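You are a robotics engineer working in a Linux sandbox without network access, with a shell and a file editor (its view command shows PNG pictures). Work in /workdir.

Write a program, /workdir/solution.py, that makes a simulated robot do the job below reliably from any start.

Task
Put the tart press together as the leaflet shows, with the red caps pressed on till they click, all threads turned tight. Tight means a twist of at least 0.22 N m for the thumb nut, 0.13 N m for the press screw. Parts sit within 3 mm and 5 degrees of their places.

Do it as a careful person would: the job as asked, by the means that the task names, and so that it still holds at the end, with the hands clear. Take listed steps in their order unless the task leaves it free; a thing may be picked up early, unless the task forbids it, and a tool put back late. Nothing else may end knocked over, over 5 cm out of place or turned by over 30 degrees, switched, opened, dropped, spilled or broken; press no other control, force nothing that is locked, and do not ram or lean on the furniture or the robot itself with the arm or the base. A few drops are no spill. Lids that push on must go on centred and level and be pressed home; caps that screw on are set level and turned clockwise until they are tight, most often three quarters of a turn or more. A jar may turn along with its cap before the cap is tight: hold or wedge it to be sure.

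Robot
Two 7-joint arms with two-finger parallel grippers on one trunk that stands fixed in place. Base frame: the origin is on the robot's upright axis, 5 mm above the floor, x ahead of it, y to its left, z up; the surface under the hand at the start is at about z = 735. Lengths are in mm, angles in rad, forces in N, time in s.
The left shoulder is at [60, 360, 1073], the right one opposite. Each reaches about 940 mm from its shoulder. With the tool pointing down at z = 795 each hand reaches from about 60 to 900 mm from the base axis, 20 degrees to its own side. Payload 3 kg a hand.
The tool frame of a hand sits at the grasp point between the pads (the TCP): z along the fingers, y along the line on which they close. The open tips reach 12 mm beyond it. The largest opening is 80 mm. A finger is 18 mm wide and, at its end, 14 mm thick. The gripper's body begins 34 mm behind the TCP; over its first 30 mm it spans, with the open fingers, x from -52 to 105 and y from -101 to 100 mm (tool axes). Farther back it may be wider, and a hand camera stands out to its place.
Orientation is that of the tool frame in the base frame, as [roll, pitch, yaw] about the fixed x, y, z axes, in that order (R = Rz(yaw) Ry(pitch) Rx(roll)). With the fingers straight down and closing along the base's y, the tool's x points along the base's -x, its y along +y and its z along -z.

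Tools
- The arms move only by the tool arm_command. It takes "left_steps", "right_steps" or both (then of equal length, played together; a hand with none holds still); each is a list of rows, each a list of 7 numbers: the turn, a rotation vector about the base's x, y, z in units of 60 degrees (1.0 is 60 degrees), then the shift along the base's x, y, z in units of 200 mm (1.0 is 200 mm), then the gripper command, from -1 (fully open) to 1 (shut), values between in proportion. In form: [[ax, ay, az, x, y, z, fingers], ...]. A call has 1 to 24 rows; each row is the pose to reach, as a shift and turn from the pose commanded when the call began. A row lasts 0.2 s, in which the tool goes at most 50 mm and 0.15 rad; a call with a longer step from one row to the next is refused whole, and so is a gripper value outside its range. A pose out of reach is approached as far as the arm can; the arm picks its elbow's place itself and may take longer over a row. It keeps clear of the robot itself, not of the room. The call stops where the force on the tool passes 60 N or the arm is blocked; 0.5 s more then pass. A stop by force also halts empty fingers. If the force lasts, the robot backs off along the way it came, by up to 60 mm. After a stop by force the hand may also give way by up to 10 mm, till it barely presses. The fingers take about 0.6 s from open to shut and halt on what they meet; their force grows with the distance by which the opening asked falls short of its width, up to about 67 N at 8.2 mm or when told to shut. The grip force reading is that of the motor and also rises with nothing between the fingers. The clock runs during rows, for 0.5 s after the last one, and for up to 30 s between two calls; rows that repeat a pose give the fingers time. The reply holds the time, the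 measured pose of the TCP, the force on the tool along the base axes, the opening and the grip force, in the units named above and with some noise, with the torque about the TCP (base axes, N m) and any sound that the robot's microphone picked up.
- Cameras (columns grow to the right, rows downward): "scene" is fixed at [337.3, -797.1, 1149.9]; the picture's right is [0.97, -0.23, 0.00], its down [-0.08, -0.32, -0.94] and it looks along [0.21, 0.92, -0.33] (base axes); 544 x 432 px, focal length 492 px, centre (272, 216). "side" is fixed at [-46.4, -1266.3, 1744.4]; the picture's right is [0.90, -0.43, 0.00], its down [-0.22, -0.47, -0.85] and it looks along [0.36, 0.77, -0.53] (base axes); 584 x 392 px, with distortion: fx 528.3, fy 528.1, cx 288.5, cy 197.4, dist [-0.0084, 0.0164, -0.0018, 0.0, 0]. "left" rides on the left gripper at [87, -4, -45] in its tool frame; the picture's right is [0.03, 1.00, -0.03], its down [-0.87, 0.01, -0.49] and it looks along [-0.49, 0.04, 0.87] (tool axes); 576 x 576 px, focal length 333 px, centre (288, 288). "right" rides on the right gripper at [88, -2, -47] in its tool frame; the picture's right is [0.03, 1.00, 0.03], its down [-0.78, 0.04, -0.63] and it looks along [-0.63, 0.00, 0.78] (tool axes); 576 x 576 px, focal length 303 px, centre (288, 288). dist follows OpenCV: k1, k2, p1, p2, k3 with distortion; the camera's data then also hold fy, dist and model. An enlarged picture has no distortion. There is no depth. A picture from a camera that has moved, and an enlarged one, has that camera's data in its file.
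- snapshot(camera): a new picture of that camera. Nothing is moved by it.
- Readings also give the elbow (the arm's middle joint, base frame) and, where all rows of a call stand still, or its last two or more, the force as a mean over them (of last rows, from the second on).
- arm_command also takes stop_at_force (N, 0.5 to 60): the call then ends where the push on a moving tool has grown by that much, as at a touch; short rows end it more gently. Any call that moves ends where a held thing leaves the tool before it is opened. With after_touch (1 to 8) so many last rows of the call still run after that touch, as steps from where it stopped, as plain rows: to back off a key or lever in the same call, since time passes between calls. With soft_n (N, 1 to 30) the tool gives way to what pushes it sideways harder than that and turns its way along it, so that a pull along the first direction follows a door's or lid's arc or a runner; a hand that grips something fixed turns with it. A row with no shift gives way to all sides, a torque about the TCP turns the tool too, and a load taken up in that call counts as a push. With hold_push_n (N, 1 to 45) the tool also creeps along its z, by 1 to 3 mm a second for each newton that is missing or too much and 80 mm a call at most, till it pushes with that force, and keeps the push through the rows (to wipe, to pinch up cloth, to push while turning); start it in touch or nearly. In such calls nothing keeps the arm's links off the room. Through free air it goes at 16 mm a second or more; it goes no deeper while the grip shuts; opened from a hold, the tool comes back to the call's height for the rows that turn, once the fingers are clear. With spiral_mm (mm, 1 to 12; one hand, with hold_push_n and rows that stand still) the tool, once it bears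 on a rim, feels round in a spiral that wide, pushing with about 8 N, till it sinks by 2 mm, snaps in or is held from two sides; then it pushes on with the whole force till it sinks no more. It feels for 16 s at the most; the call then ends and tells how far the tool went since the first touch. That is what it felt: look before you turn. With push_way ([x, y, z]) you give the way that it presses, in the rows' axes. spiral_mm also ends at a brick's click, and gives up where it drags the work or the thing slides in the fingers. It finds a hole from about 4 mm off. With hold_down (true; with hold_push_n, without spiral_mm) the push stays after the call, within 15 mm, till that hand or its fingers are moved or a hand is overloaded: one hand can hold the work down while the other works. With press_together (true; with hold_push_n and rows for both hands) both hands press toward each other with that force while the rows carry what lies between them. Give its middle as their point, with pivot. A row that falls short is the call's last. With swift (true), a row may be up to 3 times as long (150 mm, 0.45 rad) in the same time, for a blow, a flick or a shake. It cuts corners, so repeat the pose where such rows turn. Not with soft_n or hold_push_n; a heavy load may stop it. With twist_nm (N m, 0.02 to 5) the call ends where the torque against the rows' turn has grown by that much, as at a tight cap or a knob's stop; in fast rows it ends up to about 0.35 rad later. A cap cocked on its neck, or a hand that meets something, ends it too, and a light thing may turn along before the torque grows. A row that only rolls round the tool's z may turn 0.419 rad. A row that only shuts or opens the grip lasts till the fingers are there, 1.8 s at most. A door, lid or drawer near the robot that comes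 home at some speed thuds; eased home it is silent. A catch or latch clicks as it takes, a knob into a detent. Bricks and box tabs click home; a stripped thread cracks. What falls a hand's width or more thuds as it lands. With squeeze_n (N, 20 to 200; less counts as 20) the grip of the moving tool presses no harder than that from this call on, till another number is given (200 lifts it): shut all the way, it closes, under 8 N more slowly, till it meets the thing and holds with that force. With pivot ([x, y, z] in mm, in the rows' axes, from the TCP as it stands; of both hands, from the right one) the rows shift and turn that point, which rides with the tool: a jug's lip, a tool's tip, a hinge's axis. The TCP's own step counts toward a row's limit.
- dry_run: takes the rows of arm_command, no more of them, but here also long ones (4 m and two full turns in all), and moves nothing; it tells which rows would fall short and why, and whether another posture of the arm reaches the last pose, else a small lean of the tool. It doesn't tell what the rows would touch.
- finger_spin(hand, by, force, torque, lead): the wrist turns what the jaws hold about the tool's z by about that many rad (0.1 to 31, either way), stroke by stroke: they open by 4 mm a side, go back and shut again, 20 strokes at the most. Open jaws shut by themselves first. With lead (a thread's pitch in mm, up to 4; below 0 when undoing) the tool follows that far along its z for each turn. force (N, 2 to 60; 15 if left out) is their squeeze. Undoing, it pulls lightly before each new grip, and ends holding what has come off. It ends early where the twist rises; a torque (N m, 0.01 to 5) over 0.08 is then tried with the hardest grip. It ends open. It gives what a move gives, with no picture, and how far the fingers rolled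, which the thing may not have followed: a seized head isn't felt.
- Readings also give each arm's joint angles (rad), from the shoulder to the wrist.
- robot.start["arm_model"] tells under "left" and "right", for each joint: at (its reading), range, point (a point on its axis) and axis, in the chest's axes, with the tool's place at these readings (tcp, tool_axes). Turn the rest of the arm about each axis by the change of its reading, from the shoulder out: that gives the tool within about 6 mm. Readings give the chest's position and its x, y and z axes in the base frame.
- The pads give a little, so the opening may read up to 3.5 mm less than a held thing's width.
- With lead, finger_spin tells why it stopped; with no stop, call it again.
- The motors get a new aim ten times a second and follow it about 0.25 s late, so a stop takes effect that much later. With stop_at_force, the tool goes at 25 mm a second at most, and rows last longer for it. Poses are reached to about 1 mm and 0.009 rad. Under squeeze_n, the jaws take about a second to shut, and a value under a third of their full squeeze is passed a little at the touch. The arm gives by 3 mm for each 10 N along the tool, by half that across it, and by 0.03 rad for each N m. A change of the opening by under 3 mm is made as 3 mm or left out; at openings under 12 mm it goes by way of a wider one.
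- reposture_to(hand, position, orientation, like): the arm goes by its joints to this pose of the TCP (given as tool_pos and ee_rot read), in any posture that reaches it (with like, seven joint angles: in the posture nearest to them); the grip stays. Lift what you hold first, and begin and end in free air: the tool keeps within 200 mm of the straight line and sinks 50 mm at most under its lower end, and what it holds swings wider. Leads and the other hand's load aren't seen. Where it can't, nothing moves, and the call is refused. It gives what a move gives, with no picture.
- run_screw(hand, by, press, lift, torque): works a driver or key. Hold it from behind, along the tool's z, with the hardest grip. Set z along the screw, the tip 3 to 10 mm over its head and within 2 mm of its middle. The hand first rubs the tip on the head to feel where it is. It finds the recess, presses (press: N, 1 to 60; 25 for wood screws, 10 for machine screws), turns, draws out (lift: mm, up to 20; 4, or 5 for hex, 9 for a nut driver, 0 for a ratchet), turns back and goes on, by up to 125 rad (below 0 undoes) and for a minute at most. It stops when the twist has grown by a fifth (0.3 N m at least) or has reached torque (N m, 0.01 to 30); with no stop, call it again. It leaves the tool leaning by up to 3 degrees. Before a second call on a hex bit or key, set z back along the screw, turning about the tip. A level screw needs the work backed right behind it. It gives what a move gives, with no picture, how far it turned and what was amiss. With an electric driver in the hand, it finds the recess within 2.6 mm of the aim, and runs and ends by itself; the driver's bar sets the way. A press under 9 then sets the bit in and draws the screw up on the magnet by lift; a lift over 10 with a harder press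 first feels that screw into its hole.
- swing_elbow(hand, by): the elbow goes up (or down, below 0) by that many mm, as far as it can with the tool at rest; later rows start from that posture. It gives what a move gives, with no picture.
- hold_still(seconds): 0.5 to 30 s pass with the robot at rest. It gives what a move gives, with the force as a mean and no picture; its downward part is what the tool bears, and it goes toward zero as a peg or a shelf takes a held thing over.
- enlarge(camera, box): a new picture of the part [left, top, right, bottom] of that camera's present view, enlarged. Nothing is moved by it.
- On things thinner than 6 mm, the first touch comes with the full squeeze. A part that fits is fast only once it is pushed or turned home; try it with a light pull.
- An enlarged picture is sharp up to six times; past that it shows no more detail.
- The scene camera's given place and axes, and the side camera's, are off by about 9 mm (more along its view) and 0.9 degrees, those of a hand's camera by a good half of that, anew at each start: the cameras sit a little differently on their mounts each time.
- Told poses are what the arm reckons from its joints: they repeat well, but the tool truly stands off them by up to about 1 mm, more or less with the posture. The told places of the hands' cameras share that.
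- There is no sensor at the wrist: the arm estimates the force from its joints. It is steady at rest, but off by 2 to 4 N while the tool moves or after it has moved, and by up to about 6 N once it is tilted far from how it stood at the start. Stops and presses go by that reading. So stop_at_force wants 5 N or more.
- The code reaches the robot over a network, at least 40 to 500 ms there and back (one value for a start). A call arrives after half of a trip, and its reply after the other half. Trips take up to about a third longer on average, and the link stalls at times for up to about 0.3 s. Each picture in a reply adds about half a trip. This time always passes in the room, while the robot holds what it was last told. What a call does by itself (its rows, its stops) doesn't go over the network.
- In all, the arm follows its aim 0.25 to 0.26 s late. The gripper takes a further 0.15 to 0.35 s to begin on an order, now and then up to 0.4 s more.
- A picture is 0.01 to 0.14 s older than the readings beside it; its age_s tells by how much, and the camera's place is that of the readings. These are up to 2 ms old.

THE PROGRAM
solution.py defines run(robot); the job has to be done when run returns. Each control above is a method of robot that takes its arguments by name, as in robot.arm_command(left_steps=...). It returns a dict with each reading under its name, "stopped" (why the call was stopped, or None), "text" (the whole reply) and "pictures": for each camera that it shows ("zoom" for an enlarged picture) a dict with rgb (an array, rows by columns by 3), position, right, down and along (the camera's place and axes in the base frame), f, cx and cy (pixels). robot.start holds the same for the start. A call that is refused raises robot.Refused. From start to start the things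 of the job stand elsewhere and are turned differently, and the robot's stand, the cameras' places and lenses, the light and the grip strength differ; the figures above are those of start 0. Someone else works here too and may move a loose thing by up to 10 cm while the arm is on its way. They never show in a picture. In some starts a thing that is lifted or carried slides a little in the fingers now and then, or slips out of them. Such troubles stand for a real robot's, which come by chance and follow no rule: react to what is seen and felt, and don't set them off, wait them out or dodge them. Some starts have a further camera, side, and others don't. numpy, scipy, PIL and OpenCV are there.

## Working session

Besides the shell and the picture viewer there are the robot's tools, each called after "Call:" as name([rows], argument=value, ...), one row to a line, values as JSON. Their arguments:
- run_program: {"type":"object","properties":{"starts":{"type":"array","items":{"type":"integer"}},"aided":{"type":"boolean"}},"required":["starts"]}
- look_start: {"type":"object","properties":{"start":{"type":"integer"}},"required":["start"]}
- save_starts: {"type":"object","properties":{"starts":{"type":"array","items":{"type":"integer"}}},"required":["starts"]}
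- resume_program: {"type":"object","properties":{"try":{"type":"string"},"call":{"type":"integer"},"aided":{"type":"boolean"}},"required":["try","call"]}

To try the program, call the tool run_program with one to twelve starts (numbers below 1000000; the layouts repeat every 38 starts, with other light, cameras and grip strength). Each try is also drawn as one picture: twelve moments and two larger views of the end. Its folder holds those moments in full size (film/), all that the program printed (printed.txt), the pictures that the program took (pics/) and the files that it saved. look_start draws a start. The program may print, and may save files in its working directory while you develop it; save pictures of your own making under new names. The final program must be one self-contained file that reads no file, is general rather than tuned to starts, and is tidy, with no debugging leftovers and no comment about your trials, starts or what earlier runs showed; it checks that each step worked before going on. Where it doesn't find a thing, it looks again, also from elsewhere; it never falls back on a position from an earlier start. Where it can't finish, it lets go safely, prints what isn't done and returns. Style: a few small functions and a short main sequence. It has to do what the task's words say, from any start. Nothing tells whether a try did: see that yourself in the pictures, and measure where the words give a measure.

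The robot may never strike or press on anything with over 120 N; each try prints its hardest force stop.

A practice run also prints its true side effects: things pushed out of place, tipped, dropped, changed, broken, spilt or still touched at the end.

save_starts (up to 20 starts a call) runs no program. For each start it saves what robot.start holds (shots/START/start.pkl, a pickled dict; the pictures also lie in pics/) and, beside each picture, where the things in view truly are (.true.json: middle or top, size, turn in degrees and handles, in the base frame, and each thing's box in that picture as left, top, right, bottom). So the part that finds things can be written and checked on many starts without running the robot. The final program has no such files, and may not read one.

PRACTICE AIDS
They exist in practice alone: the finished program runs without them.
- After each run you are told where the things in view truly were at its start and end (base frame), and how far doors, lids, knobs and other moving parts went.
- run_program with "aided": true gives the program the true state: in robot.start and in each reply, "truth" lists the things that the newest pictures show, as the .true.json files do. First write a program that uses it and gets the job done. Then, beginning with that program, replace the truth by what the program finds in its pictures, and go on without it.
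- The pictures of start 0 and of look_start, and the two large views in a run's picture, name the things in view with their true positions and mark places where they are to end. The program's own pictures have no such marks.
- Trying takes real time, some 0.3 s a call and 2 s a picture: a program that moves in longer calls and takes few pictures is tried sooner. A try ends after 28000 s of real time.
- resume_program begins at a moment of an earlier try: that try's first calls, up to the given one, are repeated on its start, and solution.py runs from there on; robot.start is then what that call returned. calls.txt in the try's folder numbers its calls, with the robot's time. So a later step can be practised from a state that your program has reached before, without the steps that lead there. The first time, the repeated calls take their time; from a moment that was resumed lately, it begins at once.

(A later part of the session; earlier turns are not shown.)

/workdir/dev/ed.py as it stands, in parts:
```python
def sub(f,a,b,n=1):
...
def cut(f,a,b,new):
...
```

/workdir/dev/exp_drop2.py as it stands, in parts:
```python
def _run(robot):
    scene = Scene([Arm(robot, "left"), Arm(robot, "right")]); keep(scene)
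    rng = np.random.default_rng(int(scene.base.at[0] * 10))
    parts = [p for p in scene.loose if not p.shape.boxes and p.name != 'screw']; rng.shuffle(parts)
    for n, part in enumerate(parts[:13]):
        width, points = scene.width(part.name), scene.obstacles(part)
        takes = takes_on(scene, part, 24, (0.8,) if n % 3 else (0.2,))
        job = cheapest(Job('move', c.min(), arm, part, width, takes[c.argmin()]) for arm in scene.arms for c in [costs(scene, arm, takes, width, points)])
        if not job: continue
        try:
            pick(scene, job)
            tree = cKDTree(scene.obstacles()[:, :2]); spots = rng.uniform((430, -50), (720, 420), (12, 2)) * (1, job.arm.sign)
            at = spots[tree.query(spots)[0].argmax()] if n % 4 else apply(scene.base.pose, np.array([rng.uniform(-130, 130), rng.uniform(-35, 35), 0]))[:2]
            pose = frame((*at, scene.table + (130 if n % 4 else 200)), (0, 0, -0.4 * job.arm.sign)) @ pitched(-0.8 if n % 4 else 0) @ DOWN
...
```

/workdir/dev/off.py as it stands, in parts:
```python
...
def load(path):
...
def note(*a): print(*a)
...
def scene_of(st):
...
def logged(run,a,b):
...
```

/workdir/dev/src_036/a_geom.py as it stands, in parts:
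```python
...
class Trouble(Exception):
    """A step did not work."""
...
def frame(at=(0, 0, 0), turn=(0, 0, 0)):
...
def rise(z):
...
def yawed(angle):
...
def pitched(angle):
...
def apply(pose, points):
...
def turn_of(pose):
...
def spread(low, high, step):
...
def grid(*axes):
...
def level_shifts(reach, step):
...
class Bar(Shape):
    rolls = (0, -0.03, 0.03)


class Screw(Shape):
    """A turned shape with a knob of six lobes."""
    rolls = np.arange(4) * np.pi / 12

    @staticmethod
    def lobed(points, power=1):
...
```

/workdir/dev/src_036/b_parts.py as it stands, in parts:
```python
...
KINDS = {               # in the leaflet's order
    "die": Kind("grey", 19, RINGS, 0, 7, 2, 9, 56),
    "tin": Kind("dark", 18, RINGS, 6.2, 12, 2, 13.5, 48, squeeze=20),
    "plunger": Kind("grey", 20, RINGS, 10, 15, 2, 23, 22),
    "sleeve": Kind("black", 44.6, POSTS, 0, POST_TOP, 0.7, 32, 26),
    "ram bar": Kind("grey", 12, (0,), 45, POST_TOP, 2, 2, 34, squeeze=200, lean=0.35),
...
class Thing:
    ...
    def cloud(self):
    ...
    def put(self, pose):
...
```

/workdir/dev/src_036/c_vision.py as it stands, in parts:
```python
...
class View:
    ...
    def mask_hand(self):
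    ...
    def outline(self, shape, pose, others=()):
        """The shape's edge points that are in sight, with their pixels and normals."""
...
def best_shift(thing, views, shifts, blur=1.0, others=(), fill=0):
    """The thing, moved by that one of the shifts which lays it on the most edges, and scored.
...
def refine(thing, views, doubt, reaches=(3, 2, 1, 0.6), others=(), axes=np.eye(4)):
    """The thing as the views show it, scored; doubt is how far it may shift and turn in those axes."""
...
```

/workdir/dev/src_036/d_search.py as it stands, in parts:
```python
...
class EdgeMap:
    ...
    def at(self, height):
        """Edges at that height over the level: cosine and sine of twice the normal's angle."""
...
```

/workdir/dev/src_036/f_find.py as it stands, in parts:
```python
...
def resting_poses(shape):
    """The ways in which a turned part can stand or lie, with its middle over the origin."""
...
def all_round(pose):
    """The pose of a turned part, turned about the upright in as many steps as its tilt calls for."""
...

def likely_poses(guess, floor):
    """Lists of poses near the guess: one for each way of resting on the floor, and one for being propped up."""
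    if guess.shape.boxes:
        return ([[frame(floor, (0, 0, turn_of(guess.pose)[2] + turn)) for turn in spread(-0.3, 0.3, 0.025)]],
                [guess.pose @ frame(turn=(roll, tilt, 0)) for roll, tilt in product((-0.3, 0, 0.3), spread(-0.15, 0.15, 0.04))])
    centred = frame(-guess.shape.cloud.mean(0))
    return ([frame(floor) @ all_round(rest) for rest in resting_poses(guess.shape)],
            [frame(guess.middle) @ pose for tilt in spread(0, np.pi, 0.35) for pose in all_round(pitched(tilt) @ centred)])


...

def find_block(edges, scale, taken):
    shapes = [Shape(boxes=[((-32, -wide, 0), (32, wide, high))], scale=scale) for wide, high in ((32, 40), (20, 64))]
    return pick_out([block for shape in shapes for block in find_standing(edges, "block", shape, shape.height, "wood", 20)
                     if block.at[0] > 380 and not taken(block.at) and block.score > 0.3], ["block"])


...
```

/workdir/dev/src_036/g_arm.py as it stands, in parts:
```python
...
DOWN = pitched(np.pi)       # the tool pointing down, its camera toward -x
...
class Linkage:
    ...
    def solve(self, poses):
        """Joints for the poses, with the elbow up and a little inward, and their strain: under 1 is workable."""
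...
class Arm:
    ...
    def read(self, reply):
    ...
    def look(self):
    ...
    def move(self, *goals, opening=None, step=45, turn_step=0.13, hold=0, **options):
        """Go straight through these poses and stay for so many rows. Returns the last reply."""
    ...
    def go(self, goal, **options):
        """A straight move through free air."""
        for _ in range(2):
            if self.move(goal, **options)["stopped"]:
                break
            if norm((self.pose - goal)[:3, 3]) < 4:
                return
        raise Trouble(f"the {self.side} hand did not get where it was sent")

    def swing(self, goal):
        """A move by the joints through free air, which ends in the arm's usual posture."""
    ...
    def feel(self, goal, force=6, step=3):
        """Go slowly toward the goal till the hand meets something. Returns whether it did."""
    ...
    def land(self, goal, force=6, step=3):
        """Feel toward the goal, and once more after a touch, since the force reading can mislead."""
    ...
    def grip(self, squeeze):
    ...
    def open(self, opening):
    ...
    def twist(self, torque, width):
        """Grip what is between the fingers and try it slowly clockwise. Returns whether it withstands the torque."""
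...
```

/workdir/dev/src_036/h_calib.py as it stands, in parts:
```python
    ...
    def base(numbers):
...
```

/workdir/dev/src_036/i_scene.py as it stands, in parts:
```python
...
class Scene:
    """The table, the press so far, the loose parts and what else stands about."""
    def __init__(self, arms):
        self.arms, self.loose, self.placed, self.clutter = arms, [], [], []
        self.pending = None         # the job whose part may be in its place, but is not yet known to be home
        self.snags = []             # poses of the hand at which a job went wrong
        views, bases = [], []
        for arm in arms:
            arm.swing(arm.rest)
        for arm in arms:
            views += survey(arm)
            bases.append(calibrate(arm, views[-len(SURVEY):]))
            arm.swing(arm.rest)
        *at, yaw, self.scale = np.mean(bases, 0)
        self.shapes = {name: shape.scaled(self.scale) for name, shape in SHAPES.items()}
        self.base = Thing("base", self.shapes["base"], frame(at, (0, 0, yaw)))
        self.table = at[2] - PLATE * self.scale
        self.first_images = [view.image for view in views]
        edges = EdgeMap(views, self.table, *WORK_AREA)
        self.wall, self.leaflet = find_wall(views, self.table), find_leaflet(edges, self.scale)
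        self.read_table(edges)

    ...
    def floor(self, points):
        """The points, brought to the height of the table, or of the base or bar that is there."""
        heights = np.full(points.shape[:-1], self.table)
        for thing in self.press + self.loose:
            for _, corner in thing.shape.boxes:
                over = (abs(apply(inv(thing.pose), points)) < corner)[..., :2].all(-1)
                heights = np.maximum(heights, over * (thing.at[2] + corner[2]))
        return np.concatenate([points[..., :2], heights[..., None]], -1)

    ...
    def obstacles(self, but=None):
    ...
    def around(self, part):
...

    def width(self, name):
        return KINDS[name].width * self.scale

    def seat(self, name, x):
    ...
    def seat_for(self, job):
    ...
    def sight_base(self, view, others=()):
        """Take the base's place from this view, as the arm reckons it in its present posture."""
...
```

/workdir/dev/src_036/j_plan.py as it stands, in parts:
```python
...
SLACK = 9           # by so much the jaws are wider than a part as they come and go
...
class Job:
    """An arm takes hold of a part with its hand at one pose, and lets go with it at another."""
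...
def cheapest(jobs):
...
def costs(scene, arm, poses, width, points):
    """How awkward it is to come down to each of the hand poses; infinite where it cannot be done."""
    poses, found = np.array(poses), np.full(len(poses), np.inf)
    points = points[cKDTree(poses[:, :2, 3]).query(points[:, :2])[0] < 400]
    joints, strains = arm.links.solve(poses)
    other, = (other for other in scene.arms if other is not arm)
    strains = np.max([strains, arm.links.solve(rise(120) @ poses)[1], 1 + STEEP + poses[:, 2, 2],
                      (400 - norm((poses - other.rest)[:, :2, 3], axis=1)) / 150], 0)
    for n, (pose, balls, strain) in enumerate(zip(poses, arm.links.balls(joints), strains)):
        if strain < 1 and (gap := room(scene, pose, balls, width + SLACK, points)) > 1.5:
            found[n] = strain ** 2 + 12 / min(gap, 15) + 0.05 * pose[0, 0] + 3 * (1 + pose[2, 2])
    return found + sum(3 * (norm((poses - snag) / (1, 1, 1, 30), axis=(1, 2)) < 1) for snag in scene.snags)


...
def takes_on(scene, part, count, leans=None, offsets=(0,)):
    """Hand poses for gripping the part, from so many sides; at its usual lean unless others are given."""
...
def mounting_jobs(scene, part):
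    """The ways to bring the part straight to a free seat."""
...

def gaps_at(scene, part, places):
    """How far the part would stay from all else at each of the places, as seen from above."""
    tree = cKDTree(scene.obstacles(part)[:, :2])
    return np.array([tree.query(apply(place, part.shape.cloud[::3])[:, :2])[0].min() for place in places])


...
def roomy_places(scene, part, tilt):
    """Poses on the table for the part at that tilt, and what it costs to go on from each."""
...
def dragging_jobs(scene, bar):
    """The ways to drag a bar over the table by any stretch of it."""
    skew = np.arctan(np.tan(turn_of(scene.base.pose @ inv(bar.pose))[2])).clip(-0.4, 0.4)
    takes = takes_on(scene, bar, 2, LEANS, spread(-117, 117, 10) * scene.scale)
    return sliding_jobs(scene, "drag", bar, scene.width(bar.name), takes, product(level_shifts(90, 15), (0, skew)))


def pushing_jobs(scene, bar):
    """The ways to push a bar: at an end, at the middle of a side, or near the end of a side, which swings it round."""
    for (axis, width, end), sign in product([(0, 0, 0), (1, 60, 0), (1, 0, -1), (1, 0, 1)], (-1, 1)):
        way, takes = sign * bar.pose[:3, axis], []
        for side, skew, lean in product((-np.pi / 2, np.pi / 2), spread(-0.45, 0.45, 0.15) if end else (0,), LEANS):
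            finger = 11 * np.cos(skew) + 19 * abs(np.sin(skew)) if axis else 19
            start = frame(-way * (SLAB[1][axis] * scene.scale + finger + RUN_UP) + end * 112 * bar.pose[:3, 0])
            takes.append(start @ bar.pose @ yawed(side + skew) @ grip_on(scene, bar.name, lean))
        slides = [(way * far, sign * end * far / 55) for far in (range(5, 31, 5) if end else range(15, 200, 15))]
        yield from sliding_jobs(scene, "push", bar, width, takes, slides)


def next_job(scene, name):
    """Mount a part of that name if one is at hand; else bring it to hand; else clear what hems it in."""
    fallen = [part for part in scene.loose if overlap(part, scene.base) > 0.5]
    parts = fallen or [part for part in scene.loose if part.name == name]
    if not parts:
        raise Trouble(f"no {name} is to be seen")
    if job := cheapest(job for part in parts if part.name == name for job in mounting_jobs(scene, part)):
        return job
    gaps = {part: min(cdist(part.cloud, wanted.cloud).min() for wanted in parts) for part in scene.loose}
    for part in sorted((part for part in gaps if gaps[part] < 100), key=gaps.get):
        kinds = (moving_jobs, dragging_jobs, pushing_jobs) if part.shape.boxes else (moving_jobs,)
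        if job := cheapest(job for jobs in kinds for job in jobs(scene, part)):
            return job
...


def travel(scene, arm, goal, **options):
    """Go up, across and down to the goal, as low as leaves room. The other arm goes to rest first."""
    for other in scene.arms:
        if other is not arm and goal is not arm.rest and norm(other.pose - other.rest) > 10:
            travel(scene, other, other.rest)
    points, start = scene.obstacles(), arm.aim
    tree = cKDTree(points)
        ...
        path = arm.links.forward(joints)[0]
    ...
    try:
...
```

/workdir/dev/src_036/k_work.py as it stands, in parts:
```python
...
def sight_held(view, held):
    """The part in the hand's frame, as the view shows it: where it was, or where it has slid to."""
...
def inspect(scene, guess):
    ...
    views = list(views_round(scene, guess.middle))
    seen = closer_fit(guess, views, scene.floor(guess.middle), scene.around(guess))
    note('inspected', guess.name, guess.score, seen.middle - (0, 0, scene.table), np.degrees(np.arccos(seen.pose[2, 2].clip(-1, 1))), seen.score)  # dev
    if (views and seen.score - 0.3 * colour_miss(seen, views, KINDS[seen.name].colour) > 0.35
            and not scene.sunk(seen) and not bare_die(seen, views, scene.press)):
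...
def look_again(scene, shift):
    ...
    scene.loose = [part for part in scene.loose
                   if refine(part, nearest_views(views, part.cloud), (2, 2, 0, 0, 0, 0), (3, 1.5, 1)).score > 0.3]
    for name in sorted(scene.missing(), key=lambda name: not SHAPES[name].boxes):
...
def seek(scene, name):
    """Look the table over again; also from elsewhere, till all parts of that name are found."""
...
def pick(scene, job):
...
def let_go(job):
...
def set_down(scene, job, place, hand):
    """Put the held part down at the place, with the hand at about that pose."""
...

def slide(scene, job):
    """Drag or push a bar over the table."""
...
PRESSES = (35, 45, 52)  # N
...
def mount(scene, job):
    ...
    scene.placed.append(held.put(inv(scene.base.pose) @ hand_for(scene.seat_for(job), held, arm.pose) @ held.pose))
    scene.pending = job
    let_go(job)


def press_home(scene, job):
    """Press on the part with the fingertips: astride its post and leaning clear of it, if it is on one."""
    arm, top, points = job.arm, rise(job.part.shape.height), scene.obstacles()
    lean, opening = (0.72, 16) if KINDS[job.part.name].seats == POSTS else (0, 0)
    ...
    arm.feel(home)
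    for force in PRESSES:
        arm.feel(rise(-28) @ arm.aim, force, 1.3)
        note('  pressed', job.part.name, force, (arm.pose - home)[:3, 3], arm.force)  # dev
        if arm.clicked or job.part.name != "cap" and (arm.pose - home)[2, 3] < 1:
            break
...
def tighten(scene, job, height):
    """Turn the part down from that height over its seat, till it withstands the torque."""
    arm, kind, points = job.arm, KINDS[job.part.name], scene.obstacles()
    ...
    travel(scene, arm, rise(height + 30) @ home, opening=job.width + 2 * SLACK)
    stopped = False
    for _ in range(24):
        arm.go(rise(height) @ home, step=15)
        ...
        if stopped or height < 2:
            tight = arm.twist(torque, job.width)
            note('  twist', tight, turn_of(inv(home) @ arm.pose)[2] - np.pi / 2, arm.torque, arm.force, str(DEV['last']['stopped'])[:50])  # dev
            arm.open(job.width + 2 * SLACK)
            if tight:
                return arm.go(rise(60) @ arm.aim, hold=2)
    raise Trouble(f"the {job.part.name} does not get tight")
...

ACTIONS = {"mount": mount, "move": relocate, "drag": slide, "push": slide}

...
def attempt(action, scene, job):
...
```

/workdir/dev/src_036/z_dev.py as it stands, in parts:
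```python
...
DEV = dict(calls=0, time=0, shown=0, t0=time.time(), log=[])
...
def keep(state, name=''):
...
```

View /workdir/runs/036_start11/film.png

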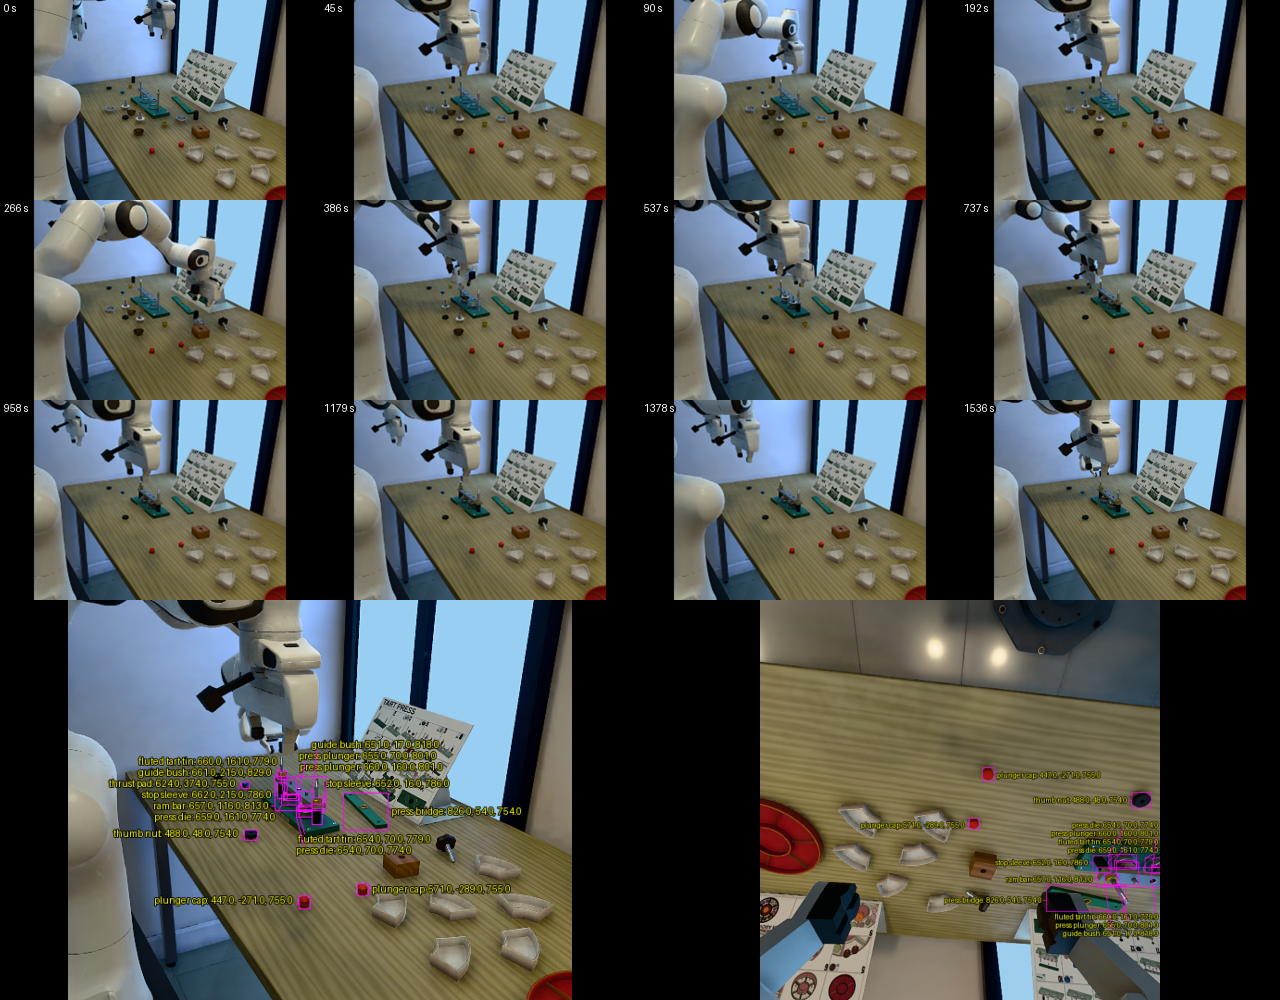

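```bash
cd /workdir && export OMP_NUM_THREADS=1
cat > dev/t14.py <<'E'
exec(open('/workdir/dev/off.py').read())
sc=scene_of(10)
for x in (450,550,650):
  for z in (1000,1100):
    for a in sc.arms:
        P=[frame((x,0,z),(-a.sign*np.pi/2,0,0))@DOWN@yawed(r) for r in np.arange(8)*np.pi/4]
        print(x,z,a.side[0],a.links.solve(P)[1].clip(0,9).round(1),a.links.solve(P@rise(-100))[1].clip(0,9).round(1))
print(a.links.range.T, P[0][:3,:3], a.links.solve(P)[0][[0,4]])
E
python3 dev/t14.py
```

```text
450 1000 l [0.  0.  0.  0.8 1.1 0.  0.  0. ] [0.  0.  0.  0.8 1.1 0.  0.  0. ]
450 1000 r [0.  0.  0.  0.  1.1 0.8 0.  0. ] [0.  0.  0.  0.  1.1 0.8 0.  0. ]
450 1100 l [0.  0.  0.  0.5 1.5 0.2 0.  0. ] [0.  0.  0.  0.4 1.5 0.2 0.  0. ]
450 1100 r [0.  0.  0.  0.2 1.5 0.5 0.  0. ] [0.  0.  0.  0.2 1.5 0.4 0.  0. ]
550 1000 l [0.  0.  0.  0.7 1.3 0.  0.  0. ] [0.  0.  0.  0.7 1.3 0.  0.  0. ]
550 1000 r [0.  0.  0.  0.  1.3 0.7 0.  0. ] [0.  0.  0.  0.  1.3 0.7 0.  0. ]
550 1100 l [0.  0.  0.  0.4 1.6 0.3 0.  0. ] [0.  0.  0.  0.4 1.6 0.3 0.  0. ]
550 1100 r [0.  0.  0.  0.3 1.6 0.4 0.  0. ] [0.  0.  0.  0.3 1.6 0.4 0.  0. ]
650 1000 l [0.  0.  0.  0.4 1.5 0.2 0.  0. ] [0.  0.  0.  0.5 1.5 0.2 0.  0. ]
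650 1000 r [0.  0.  0.  0.2 1.5 0.4 0.  0. ] [0.  0.  0.  0.2 1.5 0.5 0.  0. ]
650 1100 l [0.  0.  0.  0.2 1.5 0.5 0.  0. ] [0.  0.  0.  0.2 1.5 0.4 0.  0. ]
650 1100 r [0.  0.  0.  0.5 1.5 0.2 0.  0. ] [0.  0.  0.  0.4 1.5 0.2 0.  0. ]
[[-2.86 -1.73 -2.86  0.1  -2.86 -0.58 -3.65]
 [ 2.86  1.73  2.86  3.04  2.86  3.12  2.08]] [[-1.  0.  0.]
 [ 0.  0.  1.]
 [-0.  1. -0.]] [[ 0.39  0.39 -0.12  1.87  1.78  1.38 -0.7 ]
 [ 0.39  0.39 -0.12  1.87  1.78  1.38 -3.84]]
```

```bash
cd /workdir && python3 - <<'E'
exec(open('dev/ed.py').read())
# arm
sub('g_arm','''        for _ in range(2):
            if self.move(goal, **options)["stopped"]:
                break
            if norm((self.pose - goal)[:3, 3]) < 4:
                return
''','''        for _ in range(3):
            if self.move(goal, **options)["stopped"]:
                break
            if norm((self.pose - goal)[:3, 3]) < 4:
                return
            if norm(self.force) < 10:
                self.aim = self.pose
''')
# bar variants
sub('a_geom','''    rolls = (0, -0.03, 0.03)
''','''    rolls = (0, -0.03, 0.03)

    def upset(self):
        """The shapes that the bar has when it lies on its back, and on its edge."""
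        x, y, z = self.boxes[0][1]
        mirrored = ([(at, form[::-1] * (1, -1) + (0, z)) for at, form in forms] for forms in (self.turned, self.holes))
        return Bar(*mirrored, self.boxes), Bar(boxes=[((-x, -z / 2, 0), (x, z / 2, 2 * y))])
''')
cut('f_find','def likely_poses','def find_block','''def likely_fits(guess, floor):
    """Lists of things like the guess: some for the ways of resting on the floor, and some for being propped up."""
    if guess.shape.boxes:
        bars = [Thing(guess.name, shape, rise(-shape.cloud[:, 2].min())) for shape in (guess.shape, *guess.shape.upset())]
        return ([[bar.put(frame(floor, (0, 0, turn_of(guess.pose)[2] + turn)) @ bar.pose) for turn in spread(-0.3, 0.3, 0.025)]
                 for bar in bars],
                [[bar.put(guess.pose @ frame(turn=(roll, tilt, 0))) for roll, tilt in product((-0.3, 0, 0.3), spread(-0.15, 0.15, 0.04))]
                 for bar in bars[:2]])
    centred = frame(-guess.shape.cloud.mean(0))
    return ([[guess.put(frame(floor) @ pose) for pose in all_round(rest)] for rest in resting_poses(guess.shape)],
            [[guess.put(frame(guess.middle) @ pose) for tilt in spread(0, np.pi, 0.35) for pose in all_round(pitched(tilt) @ centred)]])


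def closer_fit(guess, views, floor, others):
    """The part as close views show it. It is taken to rest on the floor, unless propped up it fits much better."""
    def fitted(groups, shifts, doubt):
        for things in groups:
            things = [best_shift(thing, views, shifts, 2, others, 0.5) for thing in things]
            for thing, roll in product(sorted(things, key=lambda thing: -thing.score)[:3], guess.shape.rolls):
                yield refine(thing.put(thing.pose @ yawed(roll)), views, doubt, (4, 3, 2, 1.5, 1, 0.6), others)

    def evidence(thing):
        count = sum(len(view.outline(thing.shape, thing.pose, others)[0]) for view in views)
        return (thing.score - 0.3) * count * (0.75 + 0.25 * (thing in resting) + 0.03 * thing.pose[2, 2])

    rests, props = likely_fits(guess, floor)
    shifts = grid(spread(-15, 15, 3), spread(-15, 15, 3), spread(-8, 16, 4)).reshape(-1, 3)
    resting = list(fitted(rests, level_shifts(24, 2), (3, 3, 0.5, 0, 0, 0.2)))
    if guess.shape.boxes: note('   sides', [max(evidence(thing) for thing in resting[n:n + 9]) for n in (0, 9, 18)])  # dev
    return max(*resting, *fitted(props, shifts, (3, 3, 3, 0.2, 0.2, 0.2)), key=evidence)


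''')
sub('i_scene','''            for _, corner in thing.shape.boxes:
                over = (abs(apply(inv(thing.pose), points)) < corner)[..., :2].all(-1)''','''            for _, corner in thing.shape.boxes:
                over = (abs(apply(inv(thing.pose), points)) < corner)[..., :2].all(-1)''')
sub('i_scene','''    def width(self, name):
        return KINDS[name].width * self.scale
''','''    def other(self, arm):
        return self.arms[1 - self.arms.index(arm)]

    def width(self, part):
        return 2 * part.shape.radius if part.shape.boxes else KINDS[part.name].width * self.scale

    def is_upset(self, bar):
        return bar.shape is not self.shapes[bar.name]
''')
sub('i_scene','''        self.snags = []  ''','''        self.mounted = {}           # by name, the job that set such a part in last
        self.snags = []  ''')
sub('j_plan','''    other, = (other for other in scene.arms if other is not arm)
''','')
sub('j_plan','(poses - other.rest)','(poses - scene.other(arm).rest)')
sub('j_plan','scene.width(part.name)','scene.width(part)',3)
sub('j_plan','scene.width(bar.name)','scene.width(bar)')
sub('j_plan','SLAB[1][axis] * scene.scale + finger','bar.shape.boxes[0][1, axis] + finger')
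sub('j_plan','''    for other in scene.arms:
        if other is not arm and goal is not arm.rest and norm(other.pose - other.rest) > 10:
            travel(scene, other, other.rest)
''','''    other = scene.other(arm)
    if goal is not arm.rest and norm(other.pose - other.rest) > 10:
        travel(scene, other, other.rest)
''')
sub('j_plan','''def gaps_at(''','''def passing_grips(scene, bar):
    """A grip on each half of a bar, which leave room for each other."""
    return takes_on(scene, bar, 2, [0], [-50])


def turning_jobs(scene, bar):
    """The ways to take up a bar that is to be turned over."""
    for arm, take in product(scene.arms, passing_grips(scene, bar)):
        cost, = costs(scene, arm, [take], scene.width(bar), scene.obstacles(bar))
        yield Job("turn", cost, arm, bar, scene.width(bar), take, take, bar.pose)


def gaps_at(''')
sub('j_plan','''    if job := cheapest(job for part in parts if part.name == name for job in mounting_jobs(scene, part)):
''','''    if job := cheapest(job for part in parts if part.name == name
                       for job in (turning_jobs if scene.is_upset(part) else mounting_jobs)(scene, part)):
''')
sub('k_work','''    seen = closer_fit(guess, views, scene.floor(guess.middle), scene.around(guess))''','''    seen = closer_fit(Thing(guess.name, scene.shapes[guess.name], guess.pose), views, scene.floor(guess.middle), scene.around(guess))''')
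sub('k_work',"seen.pose[2, 2].clip(-1, 1))), seen.score)  # dev","seen.pose[2, 2].clip(-1, 1))), seen.score, 'UPSET' * scene.is_upset(seen))  # dev")
sub('k_work','.colour) > 0.35','.colour) > 0.3')
sub('k_work','(3, 1.5, 1)).score > 0.3]','(3, 1.5, 1)).score > 0.25]')
sub('k_work','''def slide(scene, job):''','''def pass_over(scene, giver, bar):
    """Let the other hand take the held bar from the top face of this model of it."""
    taker, width = scene.other(giver), scene.width(bar)
    hand = min(passing_grips(scene, bar), key=lambda pose: pose[2, 3])
    taker.swing(hand @ rise(-100))
    taker.go(hand @ rise(-30), step=15, opening=width + 2 * SLACK, hold=2)
    taker.land(hand)
    taker.grip(KINDS[bar.name].squeeze)
    note('  passed', (inv(hand) @ taker.pose)[:3, 3], taker.opening - width, taker.force)  # dev
    free = giver if abs(taker.opening + 1 - width) < 4 else taker
    free.open(width + 2 * SLACK)
    free.go(free.aim @ rise(-100), step=20)
    free.swing(free.rest)
    if free is taker:
        raise Trouble(f"the other hand missed the {bar.name}")
    taker.load = bar.put(inv(taker.pose) @ bar.pose)


def turn_over(scene, job):
    """Hold a bar on end between the arms; the other hand takes it from another side and puts it down."""
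    giver, taker, shape = job.arm, scene.other(job.arm), scene.shapes[job.part.name]
    pick(scene, job)
    travel(scene, giver, frame((560, 0, scene.table + 380), (0, 0, giver.sign * np.pi / 2)) @ pitched(-np.pi / 2), hold=2)
    held = giver.pose @ sight_held(giver.look().mask_hand(), giver.load).pose
    roll = giver.sign * np.sign(held[2, 0]) * (np.pi if job.width > 20 else np.pi / 2)
    bar = Thing(job.part.name, shape, held @ frame(job.part.shape.boxes[0].mean(0), (roll, 0, 0)) @ frame(-shape.boxes[0].mean(0)))
    pass_over(scene, giver, bar)
    places, later = roomy_places(scene, bar, 0)
    hands = places @ inv(taker.load.pose)
    n = np.argmin(later + costs(scene, taker, hands, scene.width(bar), scene.obstacles()))
    job.arm, job.part, job.width, job.take = taker, bar.put(places[n]), scene.width(bar), hands[n]
    set_down(scene, job, places[n], hands[n])


def slide(scene, job):''')
sub('k_work','"move": relocate,','"move": relocate, "turn": turn_over,')
sub('k_work','''    scene.pending = job
    let_go(job)
''','''    scene.pending = scene.mounted[held.name] = job
    let_go(job)


def straighten(scene, job):
    """Close the fingers on a bar that is set in, where it ought to be: that brings its holes round the posts."""
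    travel(scene, job.arm, rise(60) @ job.leave, opening=job.width + SLACK, hold=2)
    scene.sight_base(job.arm.look().mask_hand())
    job.arm.land(scene.seat_for(job) @ inv(job.place) @ job.leave)
    job.arm.grip(KINDS[job.part.name].squeeze)
    let_go(job)
''')
sub('k_work','''        else:
            press_home(scene, job)
''','''        else:
            if part.name == "bush" and part.at[2] > kind.proud + 1:
                straighten(scene, scene.mounted["ram bar"])
            press_home(scene, job)
''')
sub('k_work','''    for force in PRESSES:
        arm.feel(rise(-28) @ arm.aim, force, 1.3)
''','''    height = np.inf
    for force in PRESSES:
        arm.feel(rise(-28) @ arm.aim, force, 1.3)
        before, height = height, (arm.pose - home)[2, 3]
''')
sub('k_work','job.part.name != "cap" and (arm.pose - home)[2, 3] < 1:','job.part.name != "cap" and (height < 1 or before - 0.4 < height < 2.5):')
sub('k_work','''    stopped = False
    for _ in range(24):''','''    stopped, proofs = False, 0
    for _ in range(30):''')
sub('k_work','''            tight = arm.twist(torque, job.width)
            note('  twist', tight,''','''            proofs += arm.twist(torque, job.width)
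            note('  twist', proofs,''')
sub('k_work','            if tight:\n','            if proofs == 2:\n')
sub('k_work','till it withstands the torque."""','till it has twice withstood the torque."""')
E
cat dev/ed.py; dev/build.sh; grep -n "def find_block" dev/src/f_find.py; cat dev/exp_drop2.py | head -30
```

```text
def sub(f,a,b,n=1):
    p='/workdir/dev/src/'+f+'.py'; s=open(p).read(); assert s.count(a)==n,(f,a,s.count(a)); open(p,'w').write(s.replace(a,b))
def cut(f,a,b,new):
    p='/workdir/dev/src/'+f+'.py'; s=open(p).read(); i=s.index(a); j=s.index(b,i) if b else len(s); open(p,'w').write(s[:i]+new+s[j:])
1793 solution.py
125:def find_block(edges, scale, taken):
def _run(robot):
    scene = Scene([Arm(robot, "left"), Arm(robot, "right")]); keep(scene)
    rng = np.random.default_rng(int(scene.base.at[0] * 10))
    parts = [p for p in scene.loose if not p.shape.boxes and p.name != 'screw']; rng.shuffle(parts)
    for n, part in enumerate(parts[:13]):
        width, points = scene.width(part.name), scene.obstacles(part)
        takes = takes_on(scene, part, 24, (0.8,) if n % 3 else (0.2,))
        job = cheapest(Job('move', c.min(), arm, part, width, takes[c.argmin()]) for arm in scene.arms for c in [costs(scene, arm, takes, width, points)])
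        if not job: continue
        try:
            pick(scene, job)
            tree = cKDTree(scene.obstacles()[:, :2]); spots = rng.uniform((430, -50), (720, 420), (12, 2)) * (1, job.arm.sign)
            at = spots[tree.query(spots)[0].argmax()] if n % 4 else apply(scene.base.pose, np.array([rng.uniform(-130, 130), rng.uniform(-35, 35), 0]))[:2]
            pose = frame((*at, scene.table + (130 if n % 4 else 200)), (0, 0, -0.4 * job.arm.sign)) @ pitched(-0.8 if n % 4 else 0) @ DOWN
            if not np.isfinite(costs(scene, job.arm, [pose], 70, scene.obstacles())[0]): pose = rise(80) @ pose
            travel(scene, job.arm, pose); job.arm.open(80); note('dropped', part.name, at)
            scene.clutter.append(Thing('x', SimpleNamespace(cloud=np.array([[*at, scene.table + 20]])), np.eye(4)))
        except Trouble as t:
            note('skip', t); job.arm.open(80)
    for arm in scene.arms: travel(scene, arm, arm.rest)
    keep(scene)
    seen = {}
    for arm in scene.arms:
        for v in look_from(arm, [downward((x, y * arm.sign, 1080), yaw * arm.sign) for x, y, yaw in SURVEY]):
            for t in DEV['truth']: seen[t['name'], tuple(np.round(np.array(t['centre']) / 10))] = t
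    pickle.dump(seen, open('seen.pkl', 'wb'))
    for (name, _), t in seen.items():
        at = np.array(t['centre'], float)
        if at[2] > scene.table - 10 and min(norm((p.middle - at)[:2]) for p in scene.loose) > 5:
            note('inspect', name, at)
```

```bash
cd /workdir && cat > dev/exp.py <<'E'
_src = open('/workdir/dev/src/k_work.py').read(); _src = _src[_src.index('def turn_over'):_src.index('def slide(')]
exec(_src.replace('def turn_over(scene, job)', 'def upset_it(scene, job, k)').replace('scene.shapes[job.part.name]', 'scene.shapes[job.part.name].upset()[k]').replace('job.width > 20', 'k == 0'))
def _run(robot):
    scene = Scene([Arm(robot, "left"), Arm(robot, "right")]); keep(scene)
    for n, name in enumerate(('bridge', 'ram bar')):
        k = (n + (scene.base.at[0] > 600)) % 2
        try:
            job = cheapest(turning_jobs(scene, [p for p in scene.loose if p.name == name][0]))
            if not job:
                job = next_job(scene, name); ACTIONS[job.action](scene, job)
                job = cheapest(turning_jobs(scene, [p for p in scene.loose if p.name == name][0]))
            note('upsetting', name, k, job.arm.side); upset_it(scene, job, k)
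            scene.loose = [p for p in scene.loose if p.name != name]; seek(scene, name)
            for _ in range(4):
                keep(scene); job = next_job(scene, name); note(job.action, job.part.name, job.arm.side, job.width, [(t['centre'], t.get('tilt')) for t in DEV['truth'] if name in t['name']])
                if job.action == 'mount': break
                attempt(ACTIONS[job.action], scene, job)
        except Trouble as t:
            note('FAILED', t)
    for arm in scene.arms: travel(scene, arm, arm.rest)
E
cp dev/exp.py dev/exp_turn.py
```

```text
(no output)
```

Call:
run_program(starts=[1,9], aided=true)

```text
start 1: the program ran to its end; ended at 569 s after 242 calls; force stops 0; side effects: press ram is still touched; picture: runs/037_start1/film.png
truly, at the start (base frame, mm): press die middle [714.0, -170.0, 758.0], turned -178.0 degrees; fluted tart tin middle [668.0, -114.0, 757.0], turned -142.0 degrees; press plunger middle [702.0, 253.0, 778.0], turned -140.0 degrees; stop sleeve middle [522.0, -320.0, 771.0], turned -88.0 degrees; guide bush middle [460.0, -182.0, 759.0], turned 49.0 degrees; press die middle [599.0, 406.0, 758.0], turned 68.0 degrees; fluted tart tin middle [558.0, 228.0, 757.0], turned -134.0 degrees; press plunger middle [391.0, 119.0, 778.0], turned 141.0 degrees; stop sleeve middle [545.0, -274.0, 771.0], turned -27.0 degrees; guide bush middle [664.0, -206.0, 759.0], turned 101.0 degrees; ram bar middle [659.0, 58.0, 754.0], turned -84.0 degrees; thrust pad middle [397.0, -126.0, 757.0], turned -92.0 degrees; press bridge middle [740.0, 29.0, 756.0], turned -88.0 degrees; plunger cap middle [454.0, 34.0, 757.0], turned 129.0 degrees; thumb nut middle [476.0, -269.0, 756.0], turned -166.0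 degrees; plunger cap middle [318.0, -294.0, 757.0], turned 106.0 degrees
truly, at the end (base frame, mm): press die middle [714.0, -170.0, 758.0], turned -178.0 degrees; fluted tart tin middle [668.0, -114.0, 757.0], turned -142.0 degrees; press plunger middle [702.0, 253.0, 778.0], turned -140.0 degrees; stop sleeve middle [522.0, -320.0, 771.0], turned -88.0 degrees; guide bush middle [460.0, -182.0, 759.0], turned 49.0 degrees; press die middle [599.0, 406.0, 758.0], turned 68.0 degrees; fluted tart tin middle [558.0, 228.0, 757.0], turned -134.0 degrees; press plunger middle [391.0, 119.0, 778.0], turned 141.0 degrees; stop sleeve middle [545.0, -274.0, 771.0], turned -27.0 degrees; guide bush middle [664.0, -206.0, 759.0], turned 101.0 degrees; ram bar middle [554.0, -40.0, 1080.0], turned -89.0 degrees; thrust pad middle [397.0, -126.0, 757.0], turned -92.0 degrees; press bridge middle [380.0, 0.0, 756.0], turned 135.0 degrees; plunger cap middle [454.0, 34.0, 757.0], turned 129.0 degrees; thumb nut middle [476.0, -269.0, 756.0], turned -166.0 degrees; plunger cap middle [318.0, -294.0, 757.0], turned 106.0 degrees
<string>:5: UserWarning: Gimbal lock detected. Setting third angle to zero since it is not possible to uniquely determine all angles.
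solution.py:1488: UserWarning: Gimbal lock detected. Setting third angle to zero since it is not possible to uniquely determine all angles.
  travel(scene, giver, frame((560, 0, scene.table + 380), (0, 0, giver.sign * np.pi / 2)) @ pitched(-np.pi / 2), hold=2)
and did not get where it was sent")
<run_path>.Trouble: the left hand did not get where it was sent

start 9: the program ran to its end; ended at 221 s after 92 calls; force stops 0; side effects: press bridge was dropped, not set down; picture: runs/037_start9/film.png
truly, at the start (base frame, mm): press die middle [873.0, -316.0, 748.0], turned -7.0 degrees; fluted tart tin middle [504.0, -30.0, 748.0], turned -46.0 degrees; press plunger middle [651.0, 179.0, 767.0], turned -39.0 degrees; stop sleeve middle [765.0, -254.0, 760.0], turned 73.0 degrees; guide bush middle [454.0, 199.0, 749.0], turned -155.0 degrees; press die middle [521.0, 55.0, 748.0], turned 50.0 degrees; fluted tart tin middle [799.0, 240.0, 748.0], turned -180.0 degrees; press plunger middle [708.0, 285.0, 767.0], turned 61.0 degrees; stop sleeve middle [792.0, -299.0, 760.0], turned 114.0 degrees; guide bush middle [668.0, -430.0, 749.0], turned -106.0 degrees; ram bar middle [807.0, -18.0, 745.0], turned 104.0 degrees; thrust pad middle [535.0, -430.0, 748.0], turned -65.0 degrees; press bridge middle [708.0, -26.0, 747.0], turned -100.0 degrees; plunger cap middle [456.0, -136.0, 748.0], turned 45.0 degrees; thumb nut middle [721.0, -248.0, 747.0], turned 143.0 degrees; plunger cap middle [657.0, -276.0, 748.0], turned -91.0 degrees
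truly, at the end (base frame, mm): press die middle [873.0, -316.0, 748.0], turned -7.0 degrees; fluted tart tin middle [504.0, -30.0, 748.0], turned -46.0 degrees; press plunger middle [651.0, 179.0, 767.0], turned -39.0 degrees; stop sleeve middle [765.0, -254.0, 760.0], turned 73.0 degrees; guide bush middle [454.0, 199.0, 749.0], turned -155.0 degrees; press die middle [521.0, 55.0, 748.0], turned 50.0 degrees; fluted tart tin middle [799.0, 240.0, 748.0], turned -180.0 degrees; press plunger middle [708.0, 285.0, 767.0], turned 61.0 degrees; stop sleeve middle [792.0, -299.0, 760.0], turned 114.0 degrees; guide bush middle [668.0, -430.0, 749.0], turned -106.0 degrees; ram bar middle [807.0, -19.0, 745.0], turned 105.0 degrees; thrust pad middle [535.0, -430.0, 748.0], turned -65.0 degrees; press bridge middle [798.0, 12.0, 758.0], turned -75.0 degrees; plunger cap middle [456.0, -136.0, 748.0], turned 45.0 degrees; thumb nut middle [721.0, -248.0, 747.0], turned 143.0 degrees; plunger cap middle [657.0, -276.0, 748.0], turned -91.0 degrees
<string>:5: UserWarning: Gimbal lock detected. Setting third angle to zero since it is not possible to uniquely determine all angles.
```

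```bash
cd /workdir && for s in 1 9; do grep -vE "travel| cal |loose [0-9]|keep" runs/037_start$s/notes.txt | cut -c1-200 | head -50; done
```

```text
64 upsetting bridge 0 left
68   loose bridge [0.19 0.09 0.55] 0.86
71   held bridge [0.37 0.15 -0.08] [0.03 -6.70 1.23] 0.82 0.82 
72   gripped -0.18 [-3.50 0.30 1.40]
77   held bridge [-0.24 0.01 0.07] [0.05 0.46 -0.09] 0.84 0.83 
81   passed [0.00 0.11 0.05] -0.18 [-0.40 -1.10 -2.10]
88   held bridge [-0.28 0.30 0.16] [-0.09 -0.05 1.27] 0.86 0.86 
91   set down [0.67 0.58 0.60]
102   posture [0.78 0.17 0.06 2.47 -0.02 0.50 -2.29] ([[ 0.9   0.17 -0.05  2.46  0.02  0.5  -2.31]] [0.00])
108    sides (736.05 758.52 -82.19)
108 inspected bridge 0.00 [380.33 0.19 9.10] 0.00 0.86 UPSET
171    sides (728.21 752.83 -70.26)
171 inspected bridge 0.97 [380.43 -0.01 9.01] 0.00 0.86 UPSET
171 turn bridge right 33.78 (((381.00 0.00 756.00) 180))
178   loose bridge [-0.07 0.31 -0.06] 0.84
181   held bridge [-0.19 -0.02 -0.24] [-0.14 -4.23 0.94] 0.87 0.87 
182   gripped 0.02 [0.70 0.80 -1.70]
187   held bridge [0.10 0.03 0.24] [0.02 2.76 2.46] 0.84 0.84 
191   passed [0.02 -0.12 0.18] -0.18 [-9.60 0.50 3.00]
196   posture [0.74 0.12 0.10 2.27 -0.02 0.75 -3.08] ([[ 0.87  0.12 -0.04  2.26  0.01  0.76 -3.09]] [0.24])
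198   held bridge [-0.62 0.01 -0.27] [0.03 -5.97 0.44] 0.83 0.83 
201   set down [0.64 -0.45 0.35]
215    sides (1019.04 721.09 -65.35)
215 inspected bridge 0.00 [379.51 0.05 7.35] 0.00 0.85 
215 mount bridge left 33.78 (((380.00 0.00 756.00) 0))
215 upsetting ram bar 1 right
222   loose ram bar [0.05 0.14 0.47] 0.78
225   held ram bar [-0.03 -0.06 -0.05] [0.00 -1.33 0.44] 0.77 0.77 
226   gripped -0.18 [-1.50 1.70 0.70]
231   held ram bar [-0.49 -0.02 -0.11] [0.03 0.17 1.97] 0.69 0.69 
232   posture [0.82 0.04 0.19 2.54 -2.05 1.29 -3.64] ([[ 1.02  0.03 -0.01  2.54 -2.06  1.28 -3.63]] [1.14])
235   passed [0.08 -0.11 0.20] 0.08 [-1.40 0.00 2.10]
239 FAILED the right hand did not get where it was sent
242   File "<string>", line 20, in _run
    arm.go(up)
  File "solution.py", line 789, in go
    raise Trouble(f"the {self.side} hand did not get where it was sent")
<run_path>.Trouble: the left hand did not get where it was sent
242 == end sim 568.70 real 487.48
64 upsetting bridge 1 left
68   loose bridge [0.13 -0.07 0.43] 0.85
71   held bridge [-0.41 -0.03 -0.41] [0.02 -6.75 0.20] 0.83 0.83 
72   gripped -0.16 [1.40 -0.60 -0.70]
77   held bridge [-0.25 0.04 -0.07] [0.07 -0.56 0.24] 0.76 0.76 
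78 FAILED the robot refused a move: it found no way there; nothing moved
80   in legs
86   loose ram bar [2.67 -5.48 0.16] 0.22
86 FAILED the ram bar is not where it was
92 == end sim 220.80 real 195.21
```

```bash
cd /workdir && awk '$1>=232' runs/037_start1/notes.txt | cut -c1-250 | head -8; tail -11 runs/037_start1/calls.txt | tr '\n' ';'; OMP_NUM_THREADS=1 python3 - <<'E'
exec(open('/workdir/dev/off.py').read())
V=logged('037_start1',175,215)
f=cv2.imread(sorted(glob.glob('runs/037_start1/film/*'))[-1]); print(f.shape)
cv2.imwrite('/tmp/a.png',np.hstack([cv2.resize(V[0].rgb[:,188:388,::-1],None,fx=1.5,fy=1.5),cv2.resize(V[-3].rgb[:,188:388,::-1],None,fx=1.5,fy=1.5),cv2.resize(f[:216,50:250],None,fx=4,fy=4)]))
E
```

```text
232   posture [0.82 0.04 0.19 2.54 -2.05 1.29 -3.64] ([[ 1.02  0.03 -0.01  2.54 -2.06  1.28 -3.63]] [1.14])
235   passed [0.08 -0.11 0.20] 0.08 [-1.40 0.00 2.10]
239 FAILED the right hand did not get where it was sent
239   travel 80.00
242   File "<string>", line 20, in _run
  File "solution.py", line 1291, in travel
    arm.go(up)
  File "solution.py", line 789, in go
232 552.7 s reposture_to;233 554.9 s arm_command;234 557.9 s arm_command;235 560.4 s arm_command;236 561.8 s arm_command;237 563.7 s arm_command;238 564.7 s arm_command;239 565.6 s arm_command;240 566.8 s arm_command;241 567.7 s arm_command;242 568.7 s arm_command;(400, 640, 3)
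```

View /tmp/a.png

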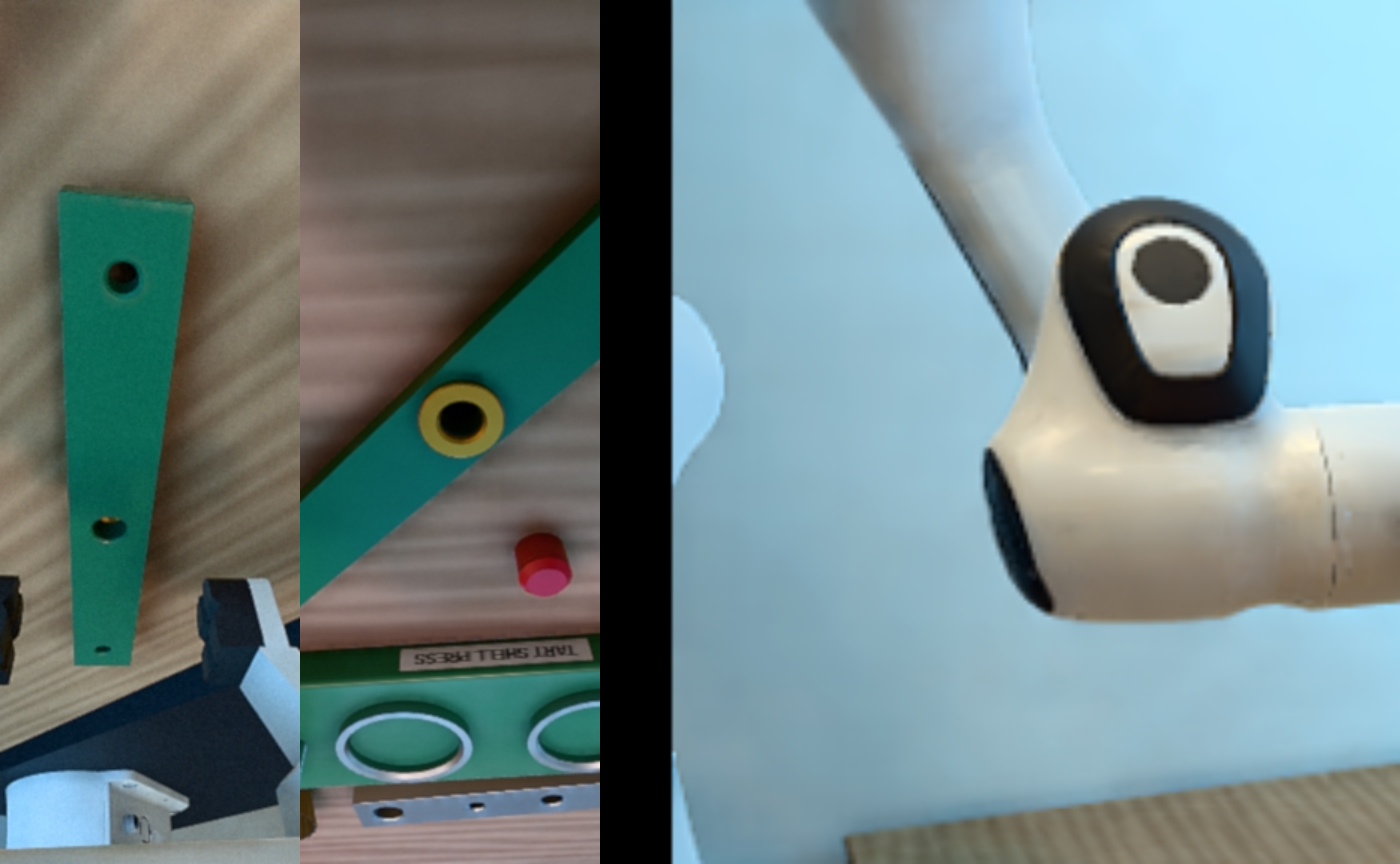

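```bash
cd /workdir && echo /workdir/runs/037_start1/s215.pkl > dev/resume.txt && cat > dev/exp.py <<'E'
def _run(robot):
    a = Arm(robot, 'right'); a.fingers = 1 - 30 / 40
    goal = a.aim @ rise(-100); note(a.pose[:3, 3], a.force, a.opening)
    for _ in range(2):
        r = a.move(goal, step=20); note((a.pose - goal)[:3, 3], a.force, a.opening, r['left_contact_force'], r['left_tool_pos'], r['stopped'])
E
```

```text
(no output)
```

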